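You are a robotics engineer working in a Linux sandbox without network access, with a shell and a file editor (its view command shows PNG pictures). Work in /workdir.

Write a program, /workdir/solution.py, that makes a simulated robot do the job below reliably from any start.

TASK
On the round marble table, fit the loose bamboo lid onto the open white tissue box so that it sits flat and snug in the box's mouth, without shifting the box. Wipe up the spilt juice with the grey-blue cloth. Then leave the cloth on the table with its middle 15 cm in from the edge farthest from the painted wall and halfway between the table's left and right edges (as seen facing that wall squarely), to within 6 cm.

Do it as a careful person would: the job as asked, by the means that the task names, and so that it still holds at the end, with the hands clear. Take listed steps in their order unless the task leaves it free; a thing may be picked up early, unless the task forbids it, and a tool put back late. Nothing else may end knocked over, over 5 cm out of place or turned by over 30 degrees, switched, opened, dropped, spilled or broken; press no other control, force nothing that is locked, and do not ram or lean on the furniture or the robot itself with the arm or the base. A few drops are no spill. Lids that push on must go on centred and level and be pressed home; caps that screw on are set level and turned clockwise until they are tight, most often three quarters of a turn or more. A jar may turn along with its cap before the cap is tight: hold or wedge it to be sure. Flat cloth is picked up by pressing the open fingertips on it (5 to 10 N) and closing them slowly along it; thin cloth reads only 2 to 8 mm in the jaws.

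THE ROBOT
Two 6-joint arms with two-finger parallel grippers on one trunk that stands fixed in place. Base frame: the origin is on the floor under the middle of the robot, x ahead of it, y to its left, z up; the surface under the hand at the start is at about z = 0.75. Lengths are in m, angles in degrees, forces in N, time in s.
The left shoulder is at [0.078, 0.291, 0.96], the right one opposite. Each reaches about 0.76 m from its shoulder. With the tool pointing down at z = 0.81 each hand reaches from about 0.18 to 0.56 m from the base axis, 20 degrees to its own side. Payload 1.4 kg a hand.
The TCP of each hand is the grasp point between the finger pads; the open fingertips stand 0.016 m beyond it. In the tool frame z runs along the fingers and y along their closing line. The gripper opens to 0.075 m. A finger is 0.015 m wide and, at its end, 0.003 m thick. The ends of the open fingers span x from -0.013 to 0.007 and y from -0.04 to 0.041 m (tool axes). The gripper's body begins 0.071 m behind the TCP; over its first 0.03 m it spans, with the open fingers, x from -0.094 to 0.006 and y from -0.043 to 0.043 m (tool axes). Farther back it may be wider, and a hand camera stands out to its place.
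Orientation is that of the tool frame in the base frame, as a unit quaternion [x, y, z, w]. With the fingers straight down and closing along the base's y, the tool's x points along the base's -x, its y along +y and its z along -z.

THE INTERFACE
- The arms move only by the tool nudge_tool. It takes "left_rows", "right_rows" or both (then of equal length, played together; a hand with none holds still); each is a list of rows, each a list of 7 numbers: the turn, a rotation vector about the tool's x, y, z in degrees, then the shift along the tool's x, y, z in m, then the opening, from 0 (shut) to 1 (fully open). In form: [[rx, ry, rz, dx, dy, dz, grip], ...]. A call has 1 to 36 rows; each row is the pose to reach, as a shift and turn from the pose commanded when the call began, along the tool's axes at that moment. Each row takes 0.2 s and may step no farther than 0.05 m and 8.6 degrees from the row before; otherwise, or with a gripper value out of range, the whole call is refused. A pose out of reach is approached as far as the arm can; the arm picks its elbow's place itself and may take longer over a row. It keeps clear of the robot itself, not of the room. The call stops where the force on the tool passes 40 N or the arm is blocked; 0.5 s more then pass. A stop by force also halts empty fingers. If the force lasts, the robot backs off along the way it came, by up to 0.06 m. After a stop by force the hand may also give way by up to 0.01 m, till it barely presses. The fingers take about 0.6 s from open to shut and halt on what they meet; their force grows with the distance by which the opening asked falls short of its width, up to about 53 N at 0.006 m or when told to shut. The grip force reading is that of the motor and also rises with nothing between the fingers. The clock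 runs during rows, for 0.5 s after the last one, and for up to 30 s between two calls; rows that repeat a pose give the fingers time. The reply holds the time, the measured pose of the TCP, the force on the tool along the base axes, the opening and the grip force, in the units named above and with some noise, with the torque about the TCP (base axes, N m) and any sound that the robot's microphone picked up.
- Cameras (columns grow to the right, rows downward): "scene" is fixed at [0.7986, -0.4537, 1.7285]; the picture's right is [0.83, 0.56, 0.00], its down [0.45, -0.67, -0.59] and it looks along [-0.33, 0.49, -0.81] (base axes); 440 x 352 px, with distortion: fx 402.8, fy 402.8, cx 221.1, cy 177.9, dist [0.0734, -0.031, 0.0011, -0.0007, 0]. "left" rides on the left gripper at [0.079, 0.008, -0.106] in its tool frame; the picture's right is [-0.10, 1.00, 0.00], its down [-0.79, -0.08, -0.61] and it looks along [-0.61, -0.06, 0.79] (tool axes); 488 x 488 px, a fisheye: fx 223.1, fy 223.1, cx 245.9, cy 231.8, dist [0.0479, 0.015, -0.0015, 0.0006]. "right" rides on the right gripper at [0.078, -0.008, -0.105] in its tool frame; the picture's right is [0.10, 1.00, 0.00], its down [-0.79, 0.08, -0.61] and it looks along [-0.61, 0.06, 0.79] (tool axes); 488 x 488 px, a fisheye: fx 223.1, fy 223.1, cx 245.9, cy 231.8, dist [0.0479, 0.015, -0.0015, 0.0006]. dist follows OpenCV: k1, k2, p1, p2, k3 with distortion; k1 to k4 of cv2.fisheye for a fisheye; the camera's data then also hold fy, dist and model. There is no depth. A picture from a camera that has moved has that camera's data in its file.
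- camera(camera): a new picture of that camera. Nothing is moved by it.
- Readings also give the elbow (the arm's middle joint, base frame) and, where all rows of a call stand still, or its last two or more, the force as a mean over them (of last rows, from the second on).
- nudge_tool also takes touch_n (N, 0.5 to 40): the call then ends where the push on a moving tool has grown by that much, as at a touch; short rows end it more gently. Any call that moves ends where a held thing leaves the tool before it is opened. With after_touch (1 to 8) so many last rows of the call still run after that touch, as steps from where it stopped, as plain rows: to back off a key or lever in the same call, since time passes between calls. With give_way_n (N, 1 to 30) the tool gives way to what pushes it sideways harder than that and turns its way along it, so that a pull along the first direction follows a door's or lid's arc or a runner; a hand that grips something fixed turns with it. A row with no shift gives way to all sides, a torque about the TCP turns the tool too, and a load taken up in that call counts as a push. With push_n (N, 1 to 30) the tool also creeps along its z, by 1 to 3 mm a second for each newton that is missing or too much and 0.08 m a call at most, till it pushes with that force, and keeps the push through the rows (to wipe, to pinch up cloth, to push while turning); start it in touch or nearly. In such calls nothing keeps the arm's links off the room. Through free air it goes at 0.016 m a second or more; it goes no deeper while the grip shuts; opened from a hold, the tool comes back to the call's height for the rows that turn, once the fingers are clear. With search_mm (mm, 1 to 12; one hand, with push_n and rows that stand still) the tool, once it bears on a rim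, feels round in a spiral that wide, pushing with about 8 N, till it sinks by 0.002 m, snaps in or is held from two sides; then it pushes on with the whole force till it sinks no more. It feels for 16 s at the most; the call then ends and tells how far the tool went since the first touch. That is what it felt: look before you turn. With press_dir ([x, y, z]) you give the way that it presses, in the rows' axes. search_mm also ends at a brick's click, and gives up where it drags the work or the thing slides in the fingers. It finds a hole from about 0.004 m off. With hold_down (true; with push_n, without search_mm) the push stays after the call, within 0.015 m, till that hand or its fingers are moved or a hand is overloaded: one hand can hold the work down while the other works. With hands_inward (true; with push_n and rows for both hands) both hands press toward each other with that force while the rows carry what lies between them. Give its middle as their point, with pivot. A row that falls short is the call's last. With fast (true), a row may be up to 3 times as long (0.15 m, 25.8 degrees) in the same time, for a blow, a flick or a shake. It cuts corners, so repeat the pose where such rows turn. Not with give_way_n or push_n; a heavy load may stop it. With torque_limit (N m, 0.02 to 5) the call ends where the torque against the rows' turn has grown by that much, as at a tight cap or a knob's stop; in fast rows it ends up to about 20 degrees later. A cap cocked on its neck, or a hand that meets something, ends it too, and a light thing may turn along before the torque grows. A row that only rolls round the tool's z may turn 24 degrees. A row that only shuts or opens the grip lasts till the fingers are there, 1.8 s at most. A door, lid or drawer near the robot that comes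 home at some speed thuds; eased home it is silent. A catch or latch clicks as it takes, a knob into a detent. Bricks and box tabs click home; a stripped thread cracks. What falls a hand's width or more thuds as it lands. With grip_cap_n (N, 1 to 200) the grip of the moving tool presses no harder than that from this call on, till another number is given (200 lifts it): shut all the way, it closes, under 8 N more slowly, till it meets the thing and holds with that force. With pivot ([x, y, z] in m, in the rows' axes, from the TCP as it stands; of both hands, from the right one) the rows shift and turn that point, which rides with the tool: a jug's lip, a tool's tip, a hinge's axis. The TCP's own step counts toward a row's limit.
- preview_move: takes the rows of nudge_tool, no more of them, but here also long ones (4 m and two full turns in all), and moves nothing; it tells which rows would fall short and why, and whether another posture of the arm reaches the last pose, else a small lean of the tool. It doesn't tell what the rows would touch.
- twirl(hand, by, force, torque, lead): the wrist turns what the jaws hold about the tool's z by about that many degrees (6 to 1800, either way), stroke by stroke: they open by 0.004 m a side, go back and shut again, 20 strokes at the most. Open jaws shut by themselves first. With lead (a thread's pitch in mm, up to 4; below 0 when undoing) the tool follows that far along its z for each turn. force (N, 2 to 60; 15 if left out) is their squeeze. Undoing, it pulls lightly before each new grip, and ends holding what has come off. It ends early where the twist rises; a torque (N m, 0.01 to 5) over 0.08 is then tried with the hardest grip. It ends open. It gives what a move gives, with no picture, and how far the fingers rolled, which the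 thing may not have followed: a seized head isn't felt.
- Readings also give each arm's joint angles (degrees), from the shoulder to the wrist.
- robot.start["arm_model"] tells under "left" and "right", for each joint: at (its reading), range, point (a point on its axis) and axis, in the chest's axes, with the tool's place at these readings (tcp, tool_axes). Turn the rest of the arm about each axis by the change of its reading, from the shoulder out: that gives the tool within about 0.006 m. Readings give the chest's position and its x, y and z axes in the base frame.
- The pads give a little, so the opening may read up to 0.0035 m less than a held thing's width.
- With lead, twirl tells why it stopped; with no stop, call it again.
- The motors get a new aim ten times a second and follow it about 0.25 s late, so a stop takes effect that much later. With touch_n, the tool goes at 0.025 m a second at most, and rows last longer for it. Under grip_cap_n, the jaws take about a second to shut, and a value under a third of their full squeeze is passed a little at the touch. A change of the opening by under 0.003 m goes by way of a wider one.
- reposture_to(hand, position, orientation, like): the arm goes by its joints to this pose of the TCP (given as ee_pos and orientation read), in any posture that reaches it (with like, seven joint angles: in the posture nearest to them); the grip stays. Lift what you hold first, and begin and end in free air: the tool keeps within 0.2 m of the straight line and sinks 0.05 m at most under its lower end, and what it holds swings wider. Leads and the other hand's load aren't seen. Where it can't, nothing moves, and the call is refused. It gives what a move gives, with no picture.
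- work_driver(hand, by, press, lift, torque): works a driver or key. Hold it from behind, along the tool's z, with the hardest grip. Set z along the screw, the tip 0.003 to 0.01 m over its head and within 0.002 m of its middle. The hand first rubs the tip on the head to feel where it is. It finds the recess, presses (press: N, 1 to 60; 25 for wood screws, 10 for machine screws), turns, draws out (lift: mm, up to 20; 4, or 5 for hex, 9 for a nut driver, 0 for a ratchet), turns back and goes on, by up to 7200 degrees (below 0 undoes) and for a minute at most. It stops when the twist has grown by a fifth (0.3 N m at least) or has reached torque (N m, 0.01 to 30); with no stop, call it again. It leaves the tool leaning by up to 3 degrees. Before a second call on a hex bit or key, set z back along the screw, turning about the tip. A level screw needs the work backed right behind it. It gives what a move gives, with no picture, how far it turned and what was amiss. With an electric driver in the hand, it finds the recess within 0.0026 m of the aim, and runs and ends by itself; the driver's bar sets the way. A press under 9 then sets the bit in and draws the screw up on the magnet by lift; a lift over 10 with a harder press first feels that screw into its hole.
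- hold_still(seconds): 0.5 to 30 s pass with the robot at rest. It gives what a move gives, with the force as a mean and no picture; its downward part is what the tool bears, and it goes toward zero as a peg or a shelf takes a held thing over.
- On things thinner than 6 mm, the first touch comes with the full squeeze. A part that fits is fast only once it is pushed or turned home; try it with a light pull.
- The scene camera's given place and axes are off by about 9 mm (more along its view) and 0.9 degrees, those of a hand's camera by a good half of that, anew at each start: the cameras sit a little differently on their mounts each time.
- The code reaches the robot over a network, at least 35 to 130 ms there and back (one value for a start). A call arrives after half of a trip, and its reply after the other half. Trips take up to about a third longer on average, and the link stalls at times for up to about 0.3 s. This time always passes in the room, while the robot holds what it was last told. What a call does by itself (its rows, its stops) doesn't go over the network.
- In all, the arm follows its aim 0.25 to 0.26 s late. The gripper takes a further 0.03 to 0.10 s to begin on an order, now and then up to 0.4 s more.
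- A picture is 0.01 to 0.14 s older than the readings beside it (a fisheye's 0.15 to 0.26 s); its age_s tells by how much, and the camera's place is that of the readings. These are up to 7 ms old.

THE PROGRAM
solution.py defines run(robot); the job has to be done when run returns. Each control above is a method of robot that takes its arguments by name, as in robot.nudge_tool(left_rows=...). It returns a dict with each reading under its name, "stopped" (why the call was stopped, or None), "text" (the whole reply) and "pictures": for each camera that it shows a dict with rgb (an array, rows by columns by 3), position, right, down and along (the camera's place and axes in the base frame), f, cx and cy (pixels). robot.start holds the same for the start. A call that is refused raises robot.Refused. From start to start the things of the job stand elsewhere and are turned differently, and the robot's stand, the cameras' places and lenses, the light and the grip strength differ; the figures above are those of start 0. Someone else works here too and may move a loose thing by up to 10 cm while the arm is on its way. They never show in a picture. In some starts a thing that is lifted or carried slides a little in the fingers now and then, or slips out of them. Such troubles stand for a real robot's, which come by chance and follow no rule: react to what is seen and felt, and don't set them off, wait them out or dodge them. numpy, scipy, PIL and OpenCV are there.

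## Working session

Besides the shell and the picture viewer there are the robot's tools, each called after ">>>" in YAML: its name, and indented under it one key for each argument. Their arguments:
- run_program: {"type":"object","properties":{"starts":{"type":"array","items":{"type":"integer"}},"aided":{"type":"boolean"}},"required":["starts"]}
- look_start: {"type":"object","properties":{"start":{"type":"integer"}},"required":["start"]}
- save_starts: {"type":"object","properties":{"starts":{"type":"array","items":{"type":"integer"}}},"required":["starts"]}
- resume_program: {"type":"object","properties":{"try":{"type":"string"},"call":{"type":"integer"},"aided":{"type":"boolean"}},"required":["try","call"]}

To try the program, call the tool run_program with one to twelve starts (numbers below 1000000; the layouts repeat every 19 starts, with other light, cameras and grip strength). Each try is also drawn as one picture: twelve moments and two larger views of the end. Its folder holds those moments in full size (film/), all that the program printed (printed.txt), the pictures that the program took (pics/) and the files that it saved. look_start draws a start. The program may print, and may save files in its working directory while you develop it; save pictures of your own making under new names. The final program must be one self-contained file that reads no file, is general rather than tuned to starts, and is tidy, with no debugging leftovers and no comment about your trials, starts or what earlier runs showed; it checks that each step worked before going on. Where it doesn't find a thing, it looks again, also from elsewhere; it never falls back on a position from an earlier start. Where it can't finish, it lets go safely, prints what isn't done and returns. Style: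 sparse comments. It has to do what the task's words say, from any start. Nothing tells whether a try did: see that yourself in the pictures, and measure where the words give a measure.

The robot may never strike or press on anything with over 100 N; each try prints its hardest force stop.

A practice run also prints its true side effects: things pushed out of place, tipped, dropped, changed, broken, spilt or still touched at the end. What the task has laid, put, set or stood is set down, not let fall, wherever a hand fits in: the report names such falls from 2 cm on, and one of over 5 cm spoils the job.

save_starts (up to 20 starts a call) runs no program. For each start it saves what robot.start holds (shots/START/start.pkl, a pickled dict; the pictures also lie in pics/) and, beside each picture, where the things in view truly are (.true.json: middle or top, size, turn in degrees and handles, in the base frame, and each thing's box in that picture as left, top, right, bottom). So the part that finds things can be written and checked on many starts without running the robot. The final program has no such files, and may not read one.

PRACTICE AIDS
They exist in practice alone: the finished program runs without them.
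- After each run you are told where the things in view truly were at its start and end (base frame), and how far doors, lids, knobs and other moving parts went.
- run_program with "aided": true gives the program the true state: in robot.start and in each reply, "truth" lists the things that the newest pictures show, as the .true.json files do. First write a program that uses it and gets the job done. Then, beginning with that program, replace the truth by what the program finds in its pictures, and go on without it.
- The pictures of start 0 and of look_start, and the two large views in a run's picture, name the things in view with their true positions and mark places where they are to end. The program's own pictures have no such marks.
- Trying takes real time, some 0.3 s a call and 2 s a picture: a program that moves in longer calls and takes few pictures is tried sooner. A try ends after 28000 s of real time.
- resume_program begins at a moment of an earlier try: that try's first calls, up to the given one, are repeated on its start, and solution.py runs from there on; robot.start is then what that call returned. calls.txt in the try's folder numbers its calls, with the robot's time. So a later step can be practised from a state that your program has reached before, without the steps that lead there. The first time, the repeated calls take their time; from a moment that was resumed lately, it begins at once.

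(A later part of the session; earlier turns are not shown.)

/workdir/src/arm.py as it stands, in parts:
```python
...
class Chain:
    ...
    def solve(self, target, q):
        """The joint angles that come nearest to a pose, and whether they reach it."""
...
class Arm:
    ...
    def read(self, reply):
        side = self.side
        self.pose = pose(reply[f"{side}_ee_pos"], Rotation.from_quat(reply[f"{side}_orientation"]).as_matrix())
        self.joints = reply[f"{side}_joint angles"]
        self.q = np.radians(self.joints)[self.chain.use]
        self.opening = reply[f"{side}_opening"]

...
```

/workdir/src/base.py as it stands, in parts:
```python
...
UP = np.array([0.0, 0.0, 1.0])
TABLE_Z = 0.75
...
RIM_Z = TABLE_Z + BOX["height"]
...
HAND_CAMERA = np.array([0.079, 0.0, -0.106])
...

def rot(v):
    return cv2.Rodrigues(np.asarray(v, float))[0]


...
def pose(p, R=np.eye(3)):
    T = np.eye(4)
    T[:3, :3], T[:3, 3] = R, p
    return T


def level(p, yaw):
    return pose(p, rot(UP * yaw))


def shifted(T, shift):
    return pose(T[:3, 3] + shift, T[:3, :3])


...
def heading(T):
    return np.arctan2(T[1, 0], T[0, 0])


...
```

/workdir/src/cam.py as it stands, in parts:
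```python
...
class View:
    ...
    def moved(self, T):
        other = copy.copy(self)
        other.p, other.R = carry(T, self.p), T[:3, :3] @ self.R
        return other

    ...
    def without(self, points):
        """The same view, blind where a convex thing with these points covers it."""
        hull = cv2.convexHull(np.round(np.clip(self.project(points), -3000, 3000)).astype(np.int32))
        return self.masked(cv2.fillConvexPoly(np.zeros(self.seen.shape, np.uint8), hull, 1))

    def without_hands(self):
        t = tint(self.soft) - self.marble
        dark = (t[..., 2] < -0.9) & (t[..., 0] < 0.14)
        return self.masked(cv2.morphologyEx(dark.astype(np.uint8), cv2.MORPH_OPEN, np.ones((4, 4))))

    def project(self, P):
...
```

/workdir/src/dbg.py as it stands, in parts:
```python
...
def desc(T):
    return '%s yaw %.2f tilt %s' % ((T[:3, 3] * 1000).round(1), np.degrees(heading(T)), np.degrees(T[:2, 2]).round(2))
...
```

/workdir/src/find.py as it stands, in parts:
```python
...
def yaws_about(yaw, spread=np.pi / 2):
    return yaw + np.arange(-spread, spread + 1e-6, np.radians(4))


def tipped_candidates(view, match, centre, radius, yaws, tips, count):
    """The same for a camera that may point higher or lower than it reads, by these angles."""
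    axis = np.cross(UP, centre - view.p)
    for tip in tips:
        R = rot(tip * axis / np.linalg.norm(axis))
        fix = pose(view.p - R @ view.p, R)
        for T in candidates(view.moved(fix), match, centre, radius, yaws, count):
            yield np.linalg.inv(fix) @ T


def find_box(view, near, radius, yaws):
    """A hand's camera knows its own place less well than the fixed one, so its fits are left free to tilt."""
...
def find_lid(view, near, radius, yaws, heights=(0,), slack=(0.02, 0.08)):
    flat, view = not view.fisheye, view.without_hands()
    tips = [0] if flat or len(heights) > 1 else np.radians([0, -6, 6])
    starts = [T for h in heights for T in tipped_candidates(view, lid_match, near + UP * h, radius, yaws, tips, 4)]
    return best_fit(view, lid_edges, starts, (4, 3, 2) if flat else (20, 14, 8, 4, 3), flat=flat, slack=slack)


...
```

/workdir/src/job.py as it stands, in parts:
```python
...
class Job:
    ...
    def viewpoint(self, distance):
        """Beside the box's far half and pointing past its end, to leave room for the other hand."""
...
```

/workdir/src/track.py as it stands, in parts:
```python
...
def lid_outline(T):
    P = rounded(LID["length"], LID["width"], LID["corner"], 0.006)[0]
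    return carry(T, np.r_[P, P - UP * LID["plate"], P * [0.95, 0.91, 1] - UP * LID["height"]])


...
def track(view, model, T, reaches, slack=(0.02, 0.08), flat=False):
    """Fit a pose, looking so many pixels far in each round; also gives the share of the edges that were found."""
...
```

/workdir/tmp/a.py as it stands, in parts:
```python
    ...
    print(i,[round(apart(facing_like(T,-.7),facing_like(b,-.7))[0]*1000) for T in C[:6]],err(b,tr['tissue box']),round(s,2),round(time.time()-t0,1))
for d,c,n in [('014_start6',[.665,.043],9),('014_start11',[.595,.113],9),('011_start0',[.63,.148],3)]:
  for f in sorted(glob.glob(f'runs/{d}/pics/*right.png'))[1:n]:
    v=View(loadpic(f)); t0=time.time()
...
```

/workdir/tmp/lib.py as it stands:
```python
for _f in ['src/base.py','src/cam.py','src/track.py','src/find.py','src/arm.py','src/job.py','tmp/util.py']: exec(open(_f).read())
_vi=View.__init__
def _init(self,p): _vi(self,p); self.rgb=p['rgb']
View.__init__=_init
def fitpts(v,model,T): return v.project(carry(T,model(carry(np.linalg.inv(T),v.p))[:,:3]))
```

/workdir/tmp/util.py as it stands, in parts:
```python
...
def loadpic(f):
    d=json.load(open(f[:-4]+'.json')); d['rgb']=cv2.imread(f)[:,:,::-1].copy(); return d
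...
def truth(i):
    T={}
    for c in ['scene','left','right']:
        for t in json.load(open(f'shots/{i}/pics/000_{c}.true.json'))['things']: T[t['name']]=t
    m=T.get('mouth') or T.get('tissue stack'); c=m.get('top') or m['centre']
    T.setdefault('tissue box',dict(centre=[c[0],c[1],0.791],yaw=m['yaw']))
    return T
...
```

```bash
cd /workdir; python - <<'E'
exec(open('tmp/lib.py').read())
t=truth(11)
for k,v in t.items(): print(k,{a:b for a,b in v.items() if a not in('name',)})
class R: pass
r=R(); r.start=pickle.load(open('shots/11/start.pkl','rb'))
j=Job(r)
print(np.degrees(j.right.chain.lo),np.degrees(j.right.chain.hi))
for i in range(19):
    b=truth(i)['tissue box']
    j.box=level([*b['centre'][:2],RIM_Z],np.radians(-45))
    out=[]
    for d in (.33,.24):
        T=j.viewpoint(d); q,ok=j.right.chain.solve(T,j.right.chain.at); out.append(np.degrees(q).round())
    print(i,b['centre'][:2],*out, (np.linalg.inv(j.box)@T@pose(HAND_CAMERA))[:3,3])
E
grep -n "lid_over_box\|look right" runs/015_start11/printed.txt | sed -n 14,120p | cut -c1-150
```

```text
bamboo lid {'centre': [0.411, 0.286, 0.756], 'size': [0.226, 0.126, 0.013], 'yaw': -28.0, 'tilt': 0, 'foot_top_z': [0.75, 0.763], 'box': [343, 171, 434, 262]}
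mouth {'top': [0.595, 0.113, 0.827], 'size': [0.228, 0.128], 'yaw': -45.0}
microfibre cloth {'centre': [0.303, 0.016, 0.757], 'corners': [[0.401, 0.096, 0.757], [0.215, 0.091, 0.757], [0.218, -0.065, 0.763], [0.407, -0.051, 0.753]], 'top_z': 0.778, 'own_corners': [[0.385, -0.056, 0.772], [0.407, -0.051, 0.753], [0.406, -0.053, 0.757], [0.381, -0.056, 0.757]], 'lies_open': 0.26, 'box': [250, 110, 358, 216]}
round marble table {'top': [0.533, 0.038, 0.75], 'size': [0.55, 0.55], 'yaw': -45.0}
tissue {'centre': [0.592, 0.111, 0.818], 'corners': [[0.692, 0.08, 0.818], [0.56, 0.211, 0.818], [0.497, 0.147, 0.818], [0.629, 0.016, 0.818]], 'top_z': 0.819, 'own_corners': [[0.497, 0.147, 0.818], [0.629, 0.016, 0.818], [0.629, 0.016, 0.819], [0.497, 0.147, 0.819]], 'lies_open': 0.55, 'box': [270, 290, 295, 313]}
tissue stack {'centre': [0.595, 0.113, 0.786], 'size': [0.191, 0.095, 0.064], 'yaw': -45.0, 'tilt': 0, 'foot_top_z': [0.754, 0.818]}
tissue box {'centre': [0.595, 0.113, 0.791], 'size': [0.222, 0.123, 0.082], 'yaw': -45.0, 'tilt': 0, 'foot_top_z': [0.75, 0.832], 'box': [260, 240, 357, 320]}
[-146.8541  -86.8541    3.1459  -86.8541    3.1459 -116.8541] [171.8541 116.8541 173.8541  86.8541 176.8541 116.8541]
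0 [0.63, 0.148] [ 22.  57.  31.  60.  76. -21.] [ 26.  60.  26.  41.  73. -12.] [ 0.0899 -0.2225  0.16  ]
1 [0.63, 0.148] [ 22.  57.  31.  60.  76. -21.] [ 26.  60.  26.  41.  73. -12.] [ 0.0899 -0.2225  0.16  ]
2 [0.595, 0.113] [ 19.  39.  62.  47.  75. -23.] [ 26.  60.  25.  57.  77. -16.] [ 0.0899 -0.2225  0.16  ]
3 [0.595, 0.043] [ 11.  35.  69.  47.  70. -31.] [ 19.  53.  39.  57.  75. -23.] [ 0.0899 -0.2225  0.16  ]
4 [0.595, 0.043] [ 11.  35.  69.  47.  70. -31.] [ 19.  53.  39.  57.  75. -23.] [ 0.0899 -0.2225  0.16  ]
5 [0.63, 0.078] [ 14.  47.  48.  54.  72. -28.] [ 20.  53.  38.  42.  70. -18.] [ 0.0899 -0.2225  0.16  ]
6 [0.665, 0.043] [  9.  55.  33.  58.  67. -31.] [ 15.  59.  27.  44.  64. -20.] [ 0.0899 -0.2225  0.16  ]
7 [0.595, 0.113] [ 19.  39.  62.  47.  75. -23.] [ 26.  60.  25.  57.  77. -16.] [ 0.0899 -0.2225  0.16  ]
8 [0.63, 0.078] [ 14.  47.  48.  54.  72. -28.] [ 20.  53.  38.  42.  70. -18.] [ 0.0899 -0.2225  0.16  ]
9 [0.63, 0.148] [ 22.  57.  31.  60.  76. -21.] [ 26.  60.  26.  41.  73. -12.] [ 0.0899 -0.2225  0.16  ]
10 [0.595, 0.113] [ 19.  39.  62.  47.  75. -23.] [ 26.  60.  25.  57.  77. -16.] [ 0.0899 -0.2225  0.16  ]
11 [0.595, 0.113] [ 19.  39.  62.  47.  75. -23.] [ 26.  60.  25.  57.  77. -16.] [ 0.0899 -0.2225  0.16  ]
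12 [0.63, 0.078] [ 14.  47.  48.  54.  72. -28.] [ 20.  53.  38.  42.  70. -18.] [ 0.0899 -0.2225  0.16  ]
13 [0.595, 0.113] [ 19.  39.  62.  47.  75. -23.] [ 26.  60.  25.  57.  77. -16.] [ 0.0899 -0.2225  0.16  ]
14 [0.595, 0.113] [ 19.  39.  62.  47.  75. -23.] [ 26.  60.  25.  57.  77. -16.] [ 0.0899 -0.2225  0.16  ]
15 [0.595, 0.113] [ 19.  39.  62.  47.  75. -23.] [ 26.  60.  25.  57.  77. -16.] [ 0.0899 -0.2225  0.16  ]
16 [0.63, 0.078] [ 14.  47.  48.  54.  72. -28.] [ 20.  53.  38.  42.  70. -18.] [ 0.0899 -0.2225  0.16  ]
17 [0.595, 0.113] [ 19.  39.  62.  47.  75. -23.] [ 26.  60.  25.  57.  77. -16.] [ 0.0899 -0.2225  0.16  ]
18 [0.595, 0.043] [ 11.  35.  69.  47.  70. -31.] [ 19.  53.  39.  57.  75. -23.] [ 0.0899 -0.2225  0.16  ]
191:    lid_over_box None
202:#116 look right bambo [0.426, 0.306, 0.756] y-29.0 t0 [0.75, 0.763] tissu [0.595, 0.113, 0.791] y-45.0 t0 [0.75, 0.832]
205:#118 look right bambo [0.426, 0.306, 0.756] y-29.0 t0 [0.75, 0.763] tissu [0.595, 0.113, 0.791] y-45.0 t0 [0.75, 0.832]
234:#134 look right bambo [0.58, 0.122, 0.886] y-44.0 t4 [0.871, 0.9] tissu [0.595, 0.113, 0.791] y-45.0 t0 [0.75, 0.832]
238:    lid_over_box None
250:#145 look right bambo [0.426, 0.306, 0.756] y-30.0 t0 [0.75, 0.763] tissu [0.595, 0.113, 0.791] y-45.0 t0 [0.75, 0.832]
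253:#147 look right bambo [0.426, 0.306, 0.756] y-30.0 t0 [0.75, 0.763] tissu [0.595, 0.113, 0.791] y-45.0 t0 [0.75, 0.832]
282:#163 look right bambo [0.579, 0.125, 0.887] y-44.0 t4 [0.873, 0.901] tissu [0.595, 0.113, 0.791] y-45.0 t0 [0.75, 0.832]
285:    lid_over_box [-11.3  -4.8  62.6] yaw 4.54 tilt [4.51 2.47]
288:#166 look right bambo [0.587, 0.111, 0.865] y-49.0 t3 [0.852, 0.877] tissu [0.595, 0.113, 0.791] y-45.0 t0 [0.75, 0.832]
290:    lid_over_box [ 2.3 -5.3 38.5] yaw -0.42 tilt [ 0.78 -0.01]
293:#169 look right bambo [0.589, 0.115, 0.851] y-49.0 t3 [0.837, 0.866] tissu [0.595, 0.113, 0.791] y-45.0 t0 [0.75, 0.832]
295:    lid_over_box [-0.6 -0.3 25.2] yaw -0.45 tilt [-0.37  0.11]
297:#171 look right bambo [0.594, 0.116, 0.842] y-49.0 t2 [0.831, 0.853] tissu [0.595, 0.113, 0.791] y-45.0 t0 [0.75, 0.832]
299:    lid_over_box [ 1.2  4.6 15.9] yaw 0.20 tilt [ 0.85 -0.9 ]
302:#173 look right bambo [0.586, 0.119, 0.877] y-49.0 t2 [0.868, 0.887] tissu [0.595, 0.113, 0.791] y-45.0 t0 [0.75, 0.832]
304:    lid_over_box [-4.  -1.7 52. ] yaw 0.45 tilt [3.54 0.89]
307:#176 look right bambo [0.592, 0.112, 0.871] y-50.0 t5 [0.854, 0.887] tissu [0.595, 0.113, 0.791] y-45.0 t0 [0.75, 0.832]
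309:    lid_over_box [ 4.  -0.4 44.2] yaw -0.62 tilt [-1.41 -0.28]
312:#179 look right bambo [0.589, 0.115, 0.852] y-49.0 t3 [0.838, 0.865] tissu [0.595, 0.113, 0.791] y-45.0 t0 [0.75, 0.832]
314:    lid_over_box [-0.3 -0.5 25.4] yaw -0.20 tilt [-0.45 -0.28]
317:#182 look right bambo [0.589, 0.113, 0.849] y-48.0 t3 [0.835, 0.862] tissu [0.595, 0.113, 0.791] y-45.0 t0 [0.75, 0.832]
319:    lid_over_box [ 1.1 -1.4 22.2] yaw 0.39 tilt [-0.05 -0.04]
321:#184 look right bambo [0.596, 0.114, 0.845] y-48.0 t4 [0.83, 0.859] tissu [0.595, 0.113, 0.791] y-45.0 t0 [0.75, 0.832]
323:    lid_over_box [ 4.   4.9 17.6] yaw 0.82 tilt [-0.62 -1.63]
326:#186 look right bambo [0.586, 0.118, 0.877] y-48.0 t2 [0.868, 0.886] tissu [0.594, 0.114, 0.791] y-45.0 t0 [0.75, 0.832]
328:    lid_over_box [-2.7 -2.3 51.5] yaw 1.10 tilt [2.55 0.52]
331:#189 look right bambo [0.591, 0.113, 0.87] y-50.0 t5 [0.853, 0.886] tissu [0.594, 0.114, 0.791] y-45.0 t0 [0.75, 0.832]
333:    lid_over_box [ 2.7 -0.7 43.4] yaw -0.68 tilt [-1.62 -0.11]
336:#192 look right bambo [0.588, 0.111, 0.852] y-49.0 t4 [0.838, 0.866] tissu [0.594, 0.114, 0.791] y-45.0 t0 [0.75, 0.832]
338:    lid_over_box [ 1.5 -4.  25.6] yaw -0.39 tilt [-0.54 -0.23]
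341:#195 look right bambo [0.587, 0.113, 0.848] y-48.0 t3 [0.835, 0.862] tissu [0.594, 0.114, 0.791] y-45.0 t0 [0.75, 0.832]
343:    lid_over_box [-0.7 -2.5 21.5] yaw 0.42 tilt [0.06 0.04]
346:#198 look right bambo [0.589, 0.111, 0.849] y-49.0 t3 [0.835, 0.862] tissu [0.594, 0.114, 0.791] y-45.0 t0 [0.75, 0.832]
348:    lid_over_box [ 2.  -2.4 22. ] yaw -0.15 tilt [0.14 0.11]
351:#201 look right bambo [0.588, 0.115, 0.849] y-49.0 t3 [0.836, 0.862] tissu [0.594, 0.114, 0.791] y-45.0 t0 [0.75, 0.832]
353:    lid_over_box [-0.7 -1.  23. ] yaw -0.04 tilt [ 0.11 -0.2 ]
355:#203 look right bambo [0.593, 0.115, 0.841] y-48.0 t2 [0.832, 0.851] tissu [0.594, 0.114, 0.791] y-45.0 t0 [0.75, 0.832]
357:    lid_over_box [ 1.8  3.3 14.7] yaw 0.25 tilt [ 1.41 -1.23]
360:#205 look right bambo [0.586, 0.118, 0.878] y-48.0 t2 [0.867, 0.888] tissu [0.594, 0.114, 0.791] y-45.0 t0 [0.75, 0.832]
362:    lid_over_box [-2.9 -1.8 51.8] yaw 0.71 tilt [4.08 0.59]
365:#208 look right bambo [0.588, 0.111, 0.872] y-49.0 t5 [0.855, 0.888] tissu [0.594, 0.114, 0.791] y-45.0 t0 [0.75, 0.832]
367:    lid_over_box [ 2.8 -4.5 45.4] yaw -0.63 tilt [-1.55 -0.11]
370:#211 look right bambo [0.588, 0.113, 0.849] y-49.0 t3 [0.836, 0.862] tissu [0.594, 0.114, 0.791] y-45.0 t0 [0.75, 0.832]
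372:    lid_over_box [ 0.4 -2.4 22.3] yaw 0.10 tilt [-0.04 -0.35]
375:#214 look right bambo [0.588, 0.11, 0.847] y-49.0 t3 [0.833, 0.86] tissu [0.594, 0.114, 0.791] y-45.0 t0 [0.75, 0.832]
377:    lid_over_box [ 1.9 -3.9 19.9] yaw -0.03 tilt [ 0.16 -0.02]
379:#216 look right bambo [0.591, 0.11, 0.841] y-49.0 t3 [0.828, 0.854] tissu [0.594, 0.114, 0.791] y-45.0 t0 [0.75, 0.832]
381:    lid_over_box [ 3.6 -5.1 15.4] yaw -0.60 tilt [-0.64 -1.32]
384:#218 look right bambo [0.585, 0.114, 0.88] y-49.0 t2 [0.869, 0.89] tissu [0.594, 0.114, 0.791] y-45.0 t0 [0.75, 0.832]
386:    lid_over_box [-0.7 -6.1 53.9] yaw 0.44 tilt [2.02 0.66]
389:#221 look right bambo [0.589, 0.111, 0.87] y-49.0 t4 [0.854, 0.885] tissu [0.594, 0.114, 0.791] y-45.0 t0 [0.75, 0.832]
391:    lid_over_box [ 3.  -3.4 43.1] yaw -0.31 tilt [-1.39 -0.42]
394:#224 look right bambo [0.586, 0.111, 0.848] y-49.0 t3 [0.834, 0.862] tissu [0.594, 0.114, 0.791] y-45.0 t0 [0.75, 0.832]
396:    lid_over_box [ 0.6 -5.5 22.4] yaw -0.34 tilt [-0.34 -0.04]
399:#227 look right bambo [0.588, 0.111, 0.849] y-49.0 t3 [0.836, 0.862] tissu [0.594, 0.114, 0.791] y-45.0 t0 [0.75, 0.832]
401:    lid_over_box [ 2.1 -3.8 22.7] yaw -0.09 tilt [ 0.15 -0.07]
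403:#229 look right bambo [0.591, 0.111, 0.84] y-48.0 t3 [0.828, 0.853] tissu [0.594, 0.114, 0.791] y-45.0 t0 [0.75, 0.832]
405:    lid_over_box [ 2.9 -3.6 14.6] yaw -0.47 tilt [-0.47 -1.67]
408:#231 look right bambo [0.586, 0.114, 0.878] y-48.0 t2 [0.868, 0.887] tissu [0.592, 0.116, 0.791] y-45.0 t0 [0.75, 0.832]
410:    lid_over_box [-0.2 -5.9 51.7] yaw 0.53 tilt [2.08 0.47]
413:#234 look right bambo [0.588, 0.111, 0.87] y-49.0 t5 [0.854, 0.886] tissu [0.592, 0.116, 0.791] y-45.0 t0 [0.75, 0.832]
415:    lid_over_box [ 1.9 -3.9 43.5] yaw -0.16 tilt [-1.37 -0.51]
418:#237 look right bambo [0.585, 0.11, 0.85] y-49.0 t3 [0.836, 0.864] tissu [0.592, 0.116, 0.791] y-45.0 t0 [0.75, 0.832]
420:    lid_over_box [ 0.  -6.7 23.5] yaw -0.18 tilt [-0.05 -0.17]
422:#239 look right bambo [0.591, 0.11, 0.843] y-49.0 t4 [0.828, 0.858] tissu [0.592, 0.116, 0.791] y-45.0 t0 [0.75, 0.832]
424:    lid_over_box [ 3.6 -3.4 16.4] yaw 0.26 tilt [-1.42 -1.4 ]
427:#241 look right bambo [0.582, 0.113, 0.878] y-49.0 t2 [0.866, 0.889] tissu [0.591, 0.116, 0.791] y-45.0 t0 [0.75, 0.832]
429:    lid_over_box [-1.9 -8.3 51.9] yaw 0.16 tilt [1.41 0.68]
441:#252 look right bambo [0.433, 0.304, 0.756] y-29.0 t0 [0.75, 0.763] tissu [0.591, 0.116, 0.791] y-45.0 t0 [0.75, 0.832]
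444:#254 look right bambo [0.433, 0.304, 0.756] y-29.0 t0 [0.75, 0.763] tissu [0.591, 0.116, 0.791] y-45.0 t0 [0.75, 0.832]
472:#268 look right bambo [0.583, 0.135, 0.887] y-47.0 t4 [0.873, 0.902] tissu [0.591, 0.116, 0.791] y-45.0 t0 [0.75, 0.832]
474:    lid_over_box [-16.9   6.   63.1] yaw 1.51 tilt [4.82 2.92]
477:#271 look right bambo [0.588, 0.113, 0.864] y-50.0 t3 [0.853, 0.876] tissu [0.591, 0.116, 0.791] y-45.0 t0 [0.75, 0.832]
479:    lid_over_box [ 0.9 -3.  38.5] yaw -1.10 tilt [ 0.51 -0.56]
482:#274 look right bambo [0.589, 0.114, 0.853] y-49.0 t3 [0.839, 0.867] tissu [0.591, 0.116, 0.791] y-45.0 t0 [0.75, 0.832]
484:    lid_over_box [ 0.2 -0.9 26.6] yaw -0.78 tilt [-0.41  0.06]
487:#277 look right bambo [0.589, 0.114, 0.848] y-49.0 t3 [0.835, 0.861] tissu [0.591, 0.116, 0.791] y-45.0 t0 [0.75, 0.832]
489:    lid_over_box [-0.4 -1.1 22. ] yaw 0.19 tilt [ 0.13 -0.15]
492:#280 look right bambo [0.591, 0.114, 0.849] y-49.0 t3 [0.835, 0.862] tissu [0.591, 0.116, 0.791] y-45.0 t0 [0.75, 0.832]
494:    lid_over_box [ 0.8  0.7 22.3] yaw 0.14 tilt [-0.01  0.03]
496:#282 look right bambo [0.598, 0.116, 0.845] y-48.0 t4 [0.831, 0.859] tissu [0.591, 0.116, 0.791] y-45.0 t0 [0.75, 0.832]
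498:    lid_over_box [ 4.   7.3 18.1] yaw 0.64 tilt [-0.79 -1.56]
501:#284 look right bambo [0.589, 0.119, 0.877] y-48.0 t2 [0.867, 0.886] tissu [0.591, 0.116, 0.791] y-45.0 t0 [0.75, 0.832]
503:    lid_over_box [-2.   1.1 50.7] yaw 0.90 tilt [2.47 0.46]
506:#287 look right bambo [0.588, 0.113, 0.871] y-49.0 t5 [0.853, 0.888] tissu [0.591, 0.116, 0.791] y-45.0 t0 [0.75, 0.832]
508:    lid_over_box [ 1.  -2.4 44.7] yaw -0.54 tilt [-1.74  0.19]
511:#290 look right bambo [0.589, 0.116, 0.849] y-49.0 t3 [0.835, 0.862] tissu [0.591, 0.116, 0.791] y-45.0 t0 [0.75, 0.832]
513:    lid_over_box [-1.9  0.3 22.5] yaw -0.06 tilt [-0.06 -0.49]
516:#293 look right bambo [0.589, 0.113, 0.849] y-49.0 t3 [0.835, 0.863] tissu [0.591, 0.116, 0.791] y-45.0 t0 [0.75, 0.832]
518:    lid_over_box [ 1.2 -1.7 23.1] yaw -0.30 tilt [-0.15  0.09]
521:#296 look right bambo [0.587, 0.117, 0.844] y-48.0 t3 [0.832, 0.857] tissu [0.591, 0.116, 0.791] y-45.0 t0 [0.75, 0.832]
523:    lid_over_box [-4.  -0.6 18.3] yaw 0.38 tilt [ 0.45 -0.01]
526:#299 look right bambo [0.589, 0.112, 0.854] y-49.0 t3 [0.84, 0.868] tissu [0.591, 0.116, 0.791] y-45.0 t0 [0.75, 0.832]
528:    lid_over_box [ 2.1 -2.  27.9] yaw -0.30 tilt [-0.4  -0.01]
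531:#302 look right bambo [0.587, 0.114, 0.849] y-49.0 t3 [0.836, 0.863] tissu [0.591, 0.116, 0.791] y-45.0 t0 [0.75, 0.832]
533:    lid_over_box [-1.4 -2.1 23. ] yaw -0.01 tilt [0.04 0.06]
535:#304 look right bambo [0.589, 0.114, 0.839] y-48.0 t2 [0.828, 0.851] tissu [0.591, 0.117, 0.791] y-45.0 t0 [0.75, 0.832]
537:    lid_over_box [-0.5 -3.8 13.9] yaw 0.29 tilt [ 0.48 -0.75]
540:#306 look right bambo [0.585, 0.118, 0.877] y-48.0 t2 [0.867, 0.886] tissu [0.591, 0.117, 0.791] y-45.0 t0 [0.75, 0.832]
542:    lid_over_box [-3.9 -3.2 50.7] yaw 1.05 tilt [2.74 0.77]
545:#309 look right bambo [0.589, 0.112, 0.872] y-49.0 t5 [0.856, 0.889] tissu [0.591, 0.117, 0.791] y-45.0 t0 [0.75, 0.832]
547:    lid_over_box [ 2.6 -2.8 46.2] yaw -0.49 tilt [-1.69 -0.24]
550:#312 look right bambo [0.587, 0.114, 0.848] y-49.0 t3 [0.835, 0.862] tissu [0.591, 0.117, 0.791] y-45.0 t0 [0.75, 0.832]
552:    lid_over_box [-0.9 -2.1 21.9] yaw -0.05 tilt [-0.   -0.02]
554:#314 look right bambo [0.596, 0.116, 0.845] y-48.0 t4 [0.83, 0.861] tissu [0.591, 0.117, 0.791] y-45.0 t0 [0.75, 0.832]
556:    lid_over_box [ 2.6  5.4 18.7] yaw 0.37 tilt [-1.4  -1.98]
```

```bash
cd /workdir; python - <<'E'
s=open('src/find.py').read()
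s=s.replace('''        R = rot(tip * axis / np.linalg.norm(axis))
        fix = pose(view.p - R @ view.p, R)
''','''        fix = turn_about(view.p, tip * unit(axis))
''')
s+='''

def steadied(view, reference, near):
    """The view turned so that the still things round a point lie where the reference shows them, or None."""
    def detail(v):
        grey = np.log(v.soft.mean(-1) + 10)
        return np.clip(128 + 500 * (grey - cv2.GaussianBlur(grey, (0, 0), 4)), 0, 255).astype(np.uint8)

    clear = cv2.erode(np.uint8(reference.without_hands().seen * view.without_hands().seen > 0), np.ones((17, 17)))
    before = cv2.goodFeaturesToTrack(detail(reference), 400, 0.005, 7, mask=clear)
    if before is None:
        return None
    rays = reference.rays(before[:, 0])
    places = reference.p + rays * np.minimum(0.55, (TABLE_Z - reference.p[2]) / np.minimum(rays[:, 2:], -1e-3))
    after, found, _ = cv2.calcOpticalFlowPyrLK(detail(reference), detail(view), before, winSize=(15, 15), maxLevel=2,
                                               nextPts=np.float32(view.project(places)[:, None]),
                                               flags=cv2.OPTFLOW_USE_INITIAL_FLOW)
    seen, due = view.rays(after[:, 0]), unit(places - view.p)
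    weight = found[:, 0] * np.exp(4 * (due @ unit(near - view.p) - 1))
    turn = np.median(np.cross(seen, due), 0)
    for spread in (0.01, 0.005, 0.003, 0.002, 0.002):
        agree = np.exp(-0.5 * (np.linalg.norm(seen @ rot(turn).T - due, axis=1) / spread) ** 2)
        turn = Rotation.align_vectors(due, seen, weight * agree + 1e-9)[0].as_rotvec()
    return view.moved(turn_about(view.p, turn)) if agree.sum() > 20 and np.linalg.norm(turn) < 0.03 else None
'''
open('src/find.py','w').write(s)
s=open('src/base.py').read()
s=s.replace('''def rot(v):''','''def unit(v):
    return v / np.linalg.norm(v, axis=-1, keepdims=True)


def rot(v):''')
s=s.replace('''def shifted(T, shift):''','''def turn_about(p, turn):
    return pose(p - rot(turn) @ p, rot(turn))


def shifted(T, shift):''')
open('src/base.py','w').write(s)
E
cat > tmp/b.py <<'E'
exec(open('tmp/lib.py').read())
import time
src=open('src/find.py').read(); src=src[src.index('def steadied'):].replace("    return view.moved","    print(len(before),round(agree.sum()),np.degrees(turn).round(3),end=' ')\n    return view.moved"); exec(src)
for d,c in [('015_start11',[.595,.113,.832]),('015_start6',[.665,.043,.832]),('011_start0',[.63,.148,.832])]:
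    fs=sorted(glob.glob(f'runs/{d}/pics/*right.png'))[2:16]
    vs=[View(loadpic(f)) for f in fs]
    ref=vs[1] if '11' in d[4:] else vs[0]
    B,s=find_box(ref,np.array(c),.12,yaws_about(-np.pi/4,.14)); print(desc(B),s)
    fix=level(c,heading(B))@np.linalg.inv(B); B=fix@B; ref=ref.moved(fix)
    for f,v in zip(fs,vs):
        t0=time.time(); print(f[-13:],end=' ')
        w=steadied(v.moved(fix),ref,B[:3,3])
        if w is None: print('None'); continue
        L,ls=find_lid(w,B[:3,3]+UP*.04,.05,yaws_about(heading(B),.2),(-.03,0,.03))
        cover=lid_outline(L)
        fits=[track(x.without(cover) if ls>.55 else x,filled_box_edges,B,(6,4,3,2),flat=True) for x in (ref,w)]
        D=np.linalg.inv(fits[0][0])@fits[1][0]
        print('lid',round(ls,2),round((L[2,3]-.832)*1000),'box',(D[:2,3]*1000).round(1),round(np.degrees(heading(D)),2),round(fits[0][1],2),round(fits[1][1],2))
E
python tmp/b.py
```

```text
[0.6019 0.1107 0.8273] yaw -45.30 tilt [2.46 1.  ] 0.7787418937440888
007_right.png 319 3 [ 0.519 -0.863  0.691] None
024_right.png 345 345 [-0.  0.  0.] lid 0.2 33 box [-0. -0.] 0.0 0.78 0.78
041_right.png 342 278 [0.025 0.001 0.055] lid 0.21 35 box [0.2 0.2] -0.08 0.78 0.78
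059_right.png 291 183 [ 0.002 -0.005  0.053] lid 0.69 60 box [0.1 0.2] -0.29 0.8 0.69
072_right.png 340 240 [ 0.026 -0.006  0.031] lid 0.2 31 box [0.  0.2] -0.06 0.78 0.79
074_right.png 340 237 [ 0.01  -0.009  0.038] lid 0.19 33 box [0.  0.3] -0.05 0.78 0.79
092_right.png 294 206 [-0.011 -0.03   0.048] lid 0.69 60 box [0.1 0.1] -0.22 0.79 0.71
106_right.png 339 208 [ 0.07  -0.023  0.045] lid 0.22 33 box [0.1 0.2] -0.12 0.78 0.77
108_right.png 339 210 [ 0.067 -0.023  0.043] lid 0.22 33 box [0.1 0.3] -0.11 0.78 0.77
126_right.png 295 194 [ 0.076 -0.044  0.068] lid 0.67 60 box [ 0.  -0.1] -0.21 0.79 0.72
138_right.png 341 243 [ 0.083 -0.045  0.045] lid 0.21 32 box [0. 0.] -0.12 0.78 0.78
140_right.png 341 243 [ 0.083 -0.049  0.042] lid 0.21 31 box [ 0.1 -0. ] -0.14 0.78 0.78
157_right.png 295 205 [ 0.106 -0.066  0.046] lid 0.7 61 box [ 0.1 -0.1] -0.24 0.79 0.71
170_right.png 342 254 [ 0.084 -0.048  0.044] lid 0.21 32 box [ 0.1 -0. ] -0.1 0.78 0.76
[0.666  0.0363 0.8364] yaw -42.28 tilt [-1.09  0.67] 0.6511913040139261
007_right.png 400 400 [-0.  0.  0.] lid 0.2 27 box [-0.  0.] 0.0 0.63 0.63
025_right.png 394 316 [0.018 0.025 0.046] lid 0.74 65 box [0.1 0.1] -0.33 0.66 0.61
028_right.png 400 327 [0.017 0.037 0.051] lid 0.8 35 box [ 0.3 -0.9] -0.16 0.65 0.53
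032_right.png 400 326 [0.058 0.057 0.091] lid 0.91 19 box [ 0.6 -0.6] -0.03 0.54 0.44
036_right.png 400 326 [0.07  0.059 0.106] lid 0.67 25 box [ 0.7 -1.2] -0.25 0.58 0.47
038_right.png 400 317 [0.073 0.053 0.111] lid 0.95 11 box [0.2 0. ] 0.04 0.27 0.26
041_right.png 399 310 [0.078 0.063 0.103] lid 0.69 75 box [ 0.4 -0.3] -0.19 0.67 0.65
044_right.png 400 329 [0.063 0.057 0.104] lid 0.94 19 box [ 0.6 -0.5] -0.24 0.51 0.44
048_right.png 400 319 [0.064 0.067 0.118] lid 0.7 25 box [ 0.6 -1.1] -0.22 0.57 0.47
051_right.png 400 318 [0.082 0.061 0.12 ] lid 0.92 13 box [0.3 0.2] 0.12 0.27 0.26
053_right.png 396 308 [0.063 0.05  0.12 ] lid 0.69 71 box [ 0.2 -0.4] -0.15 0.6 0.57
057_right.png 400 324 [0.056 0.047 0.124] lid 0.86 23 box [ 0.6 -1. ] -0.19 0.56 0.45
060_right.png 400 320 [0.06  0.055 0.129] lid 0.88 23 box [ 0.6 -0.9] -0.19 0.55 0.44
063_right.png 400 323 [0.066 0.053 0.138] lid 0.96 10 box [-0. -0.] 0.19 0.27 0.26
[0.6399 0.1543 0.828 ] yaw -44.22 tilt [1.11 0.86] 0.8775931848093439
005_right.png 400 400 [-0.  0.  0.] lid 0.19 32 box [-0. -0.] 0.0 0.87 0.87
018_right.png 386 326 [0.02  0.001 0.009] lid 0.76 84 box [-0.1 -0.5] 0.07 0.87 0.77
021_right.png 380 334 [0.006 0.001 0.013] lid 0.9 46 box [-0.1 -1.3] 0.05 0.45 0.33
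025_right.png 384 338 [0.01  0.006 0.024] lid 0.91 31 box [-0.2 -1.4] 0.24 0.41 0.32
029_right.png 384 337 [0.006 0.001 0.039] lid 0.96 22 box [-0.4 -1.7] 0.15 0.37 0.25
032_right.png 383 334 [0.011 0.005 0.047] lid 0.86 24 box [-0.1 -1.6] 0.09 0.38 0.25
036_right.png 388 331 [0.002 0.007 0.046] lid 0.97 16 box [ 0.1 -1.5] 0.07 0.18 0.06
038_right.png 385 335 [ 0.019 -0.     0.052] lid 0.98 8 box [ 0. -0.] -0.0 0.0 0.0
040_right.png 388 335 [ 0.02  -0.002  0.055] lid 0.98 8 box [ 0. -0.] -0.0 0.0 0.0
044_right.png 385 330 [0.027 0.015 0.066] lid 0.99 7 box [ 0. -0.] -0.0 0.0 0.0
046_right.png 384 312 [0.033 0.006 0.076] lid 0.98 8 box [ 0. -0.] -0.0 0.0 0.0
```

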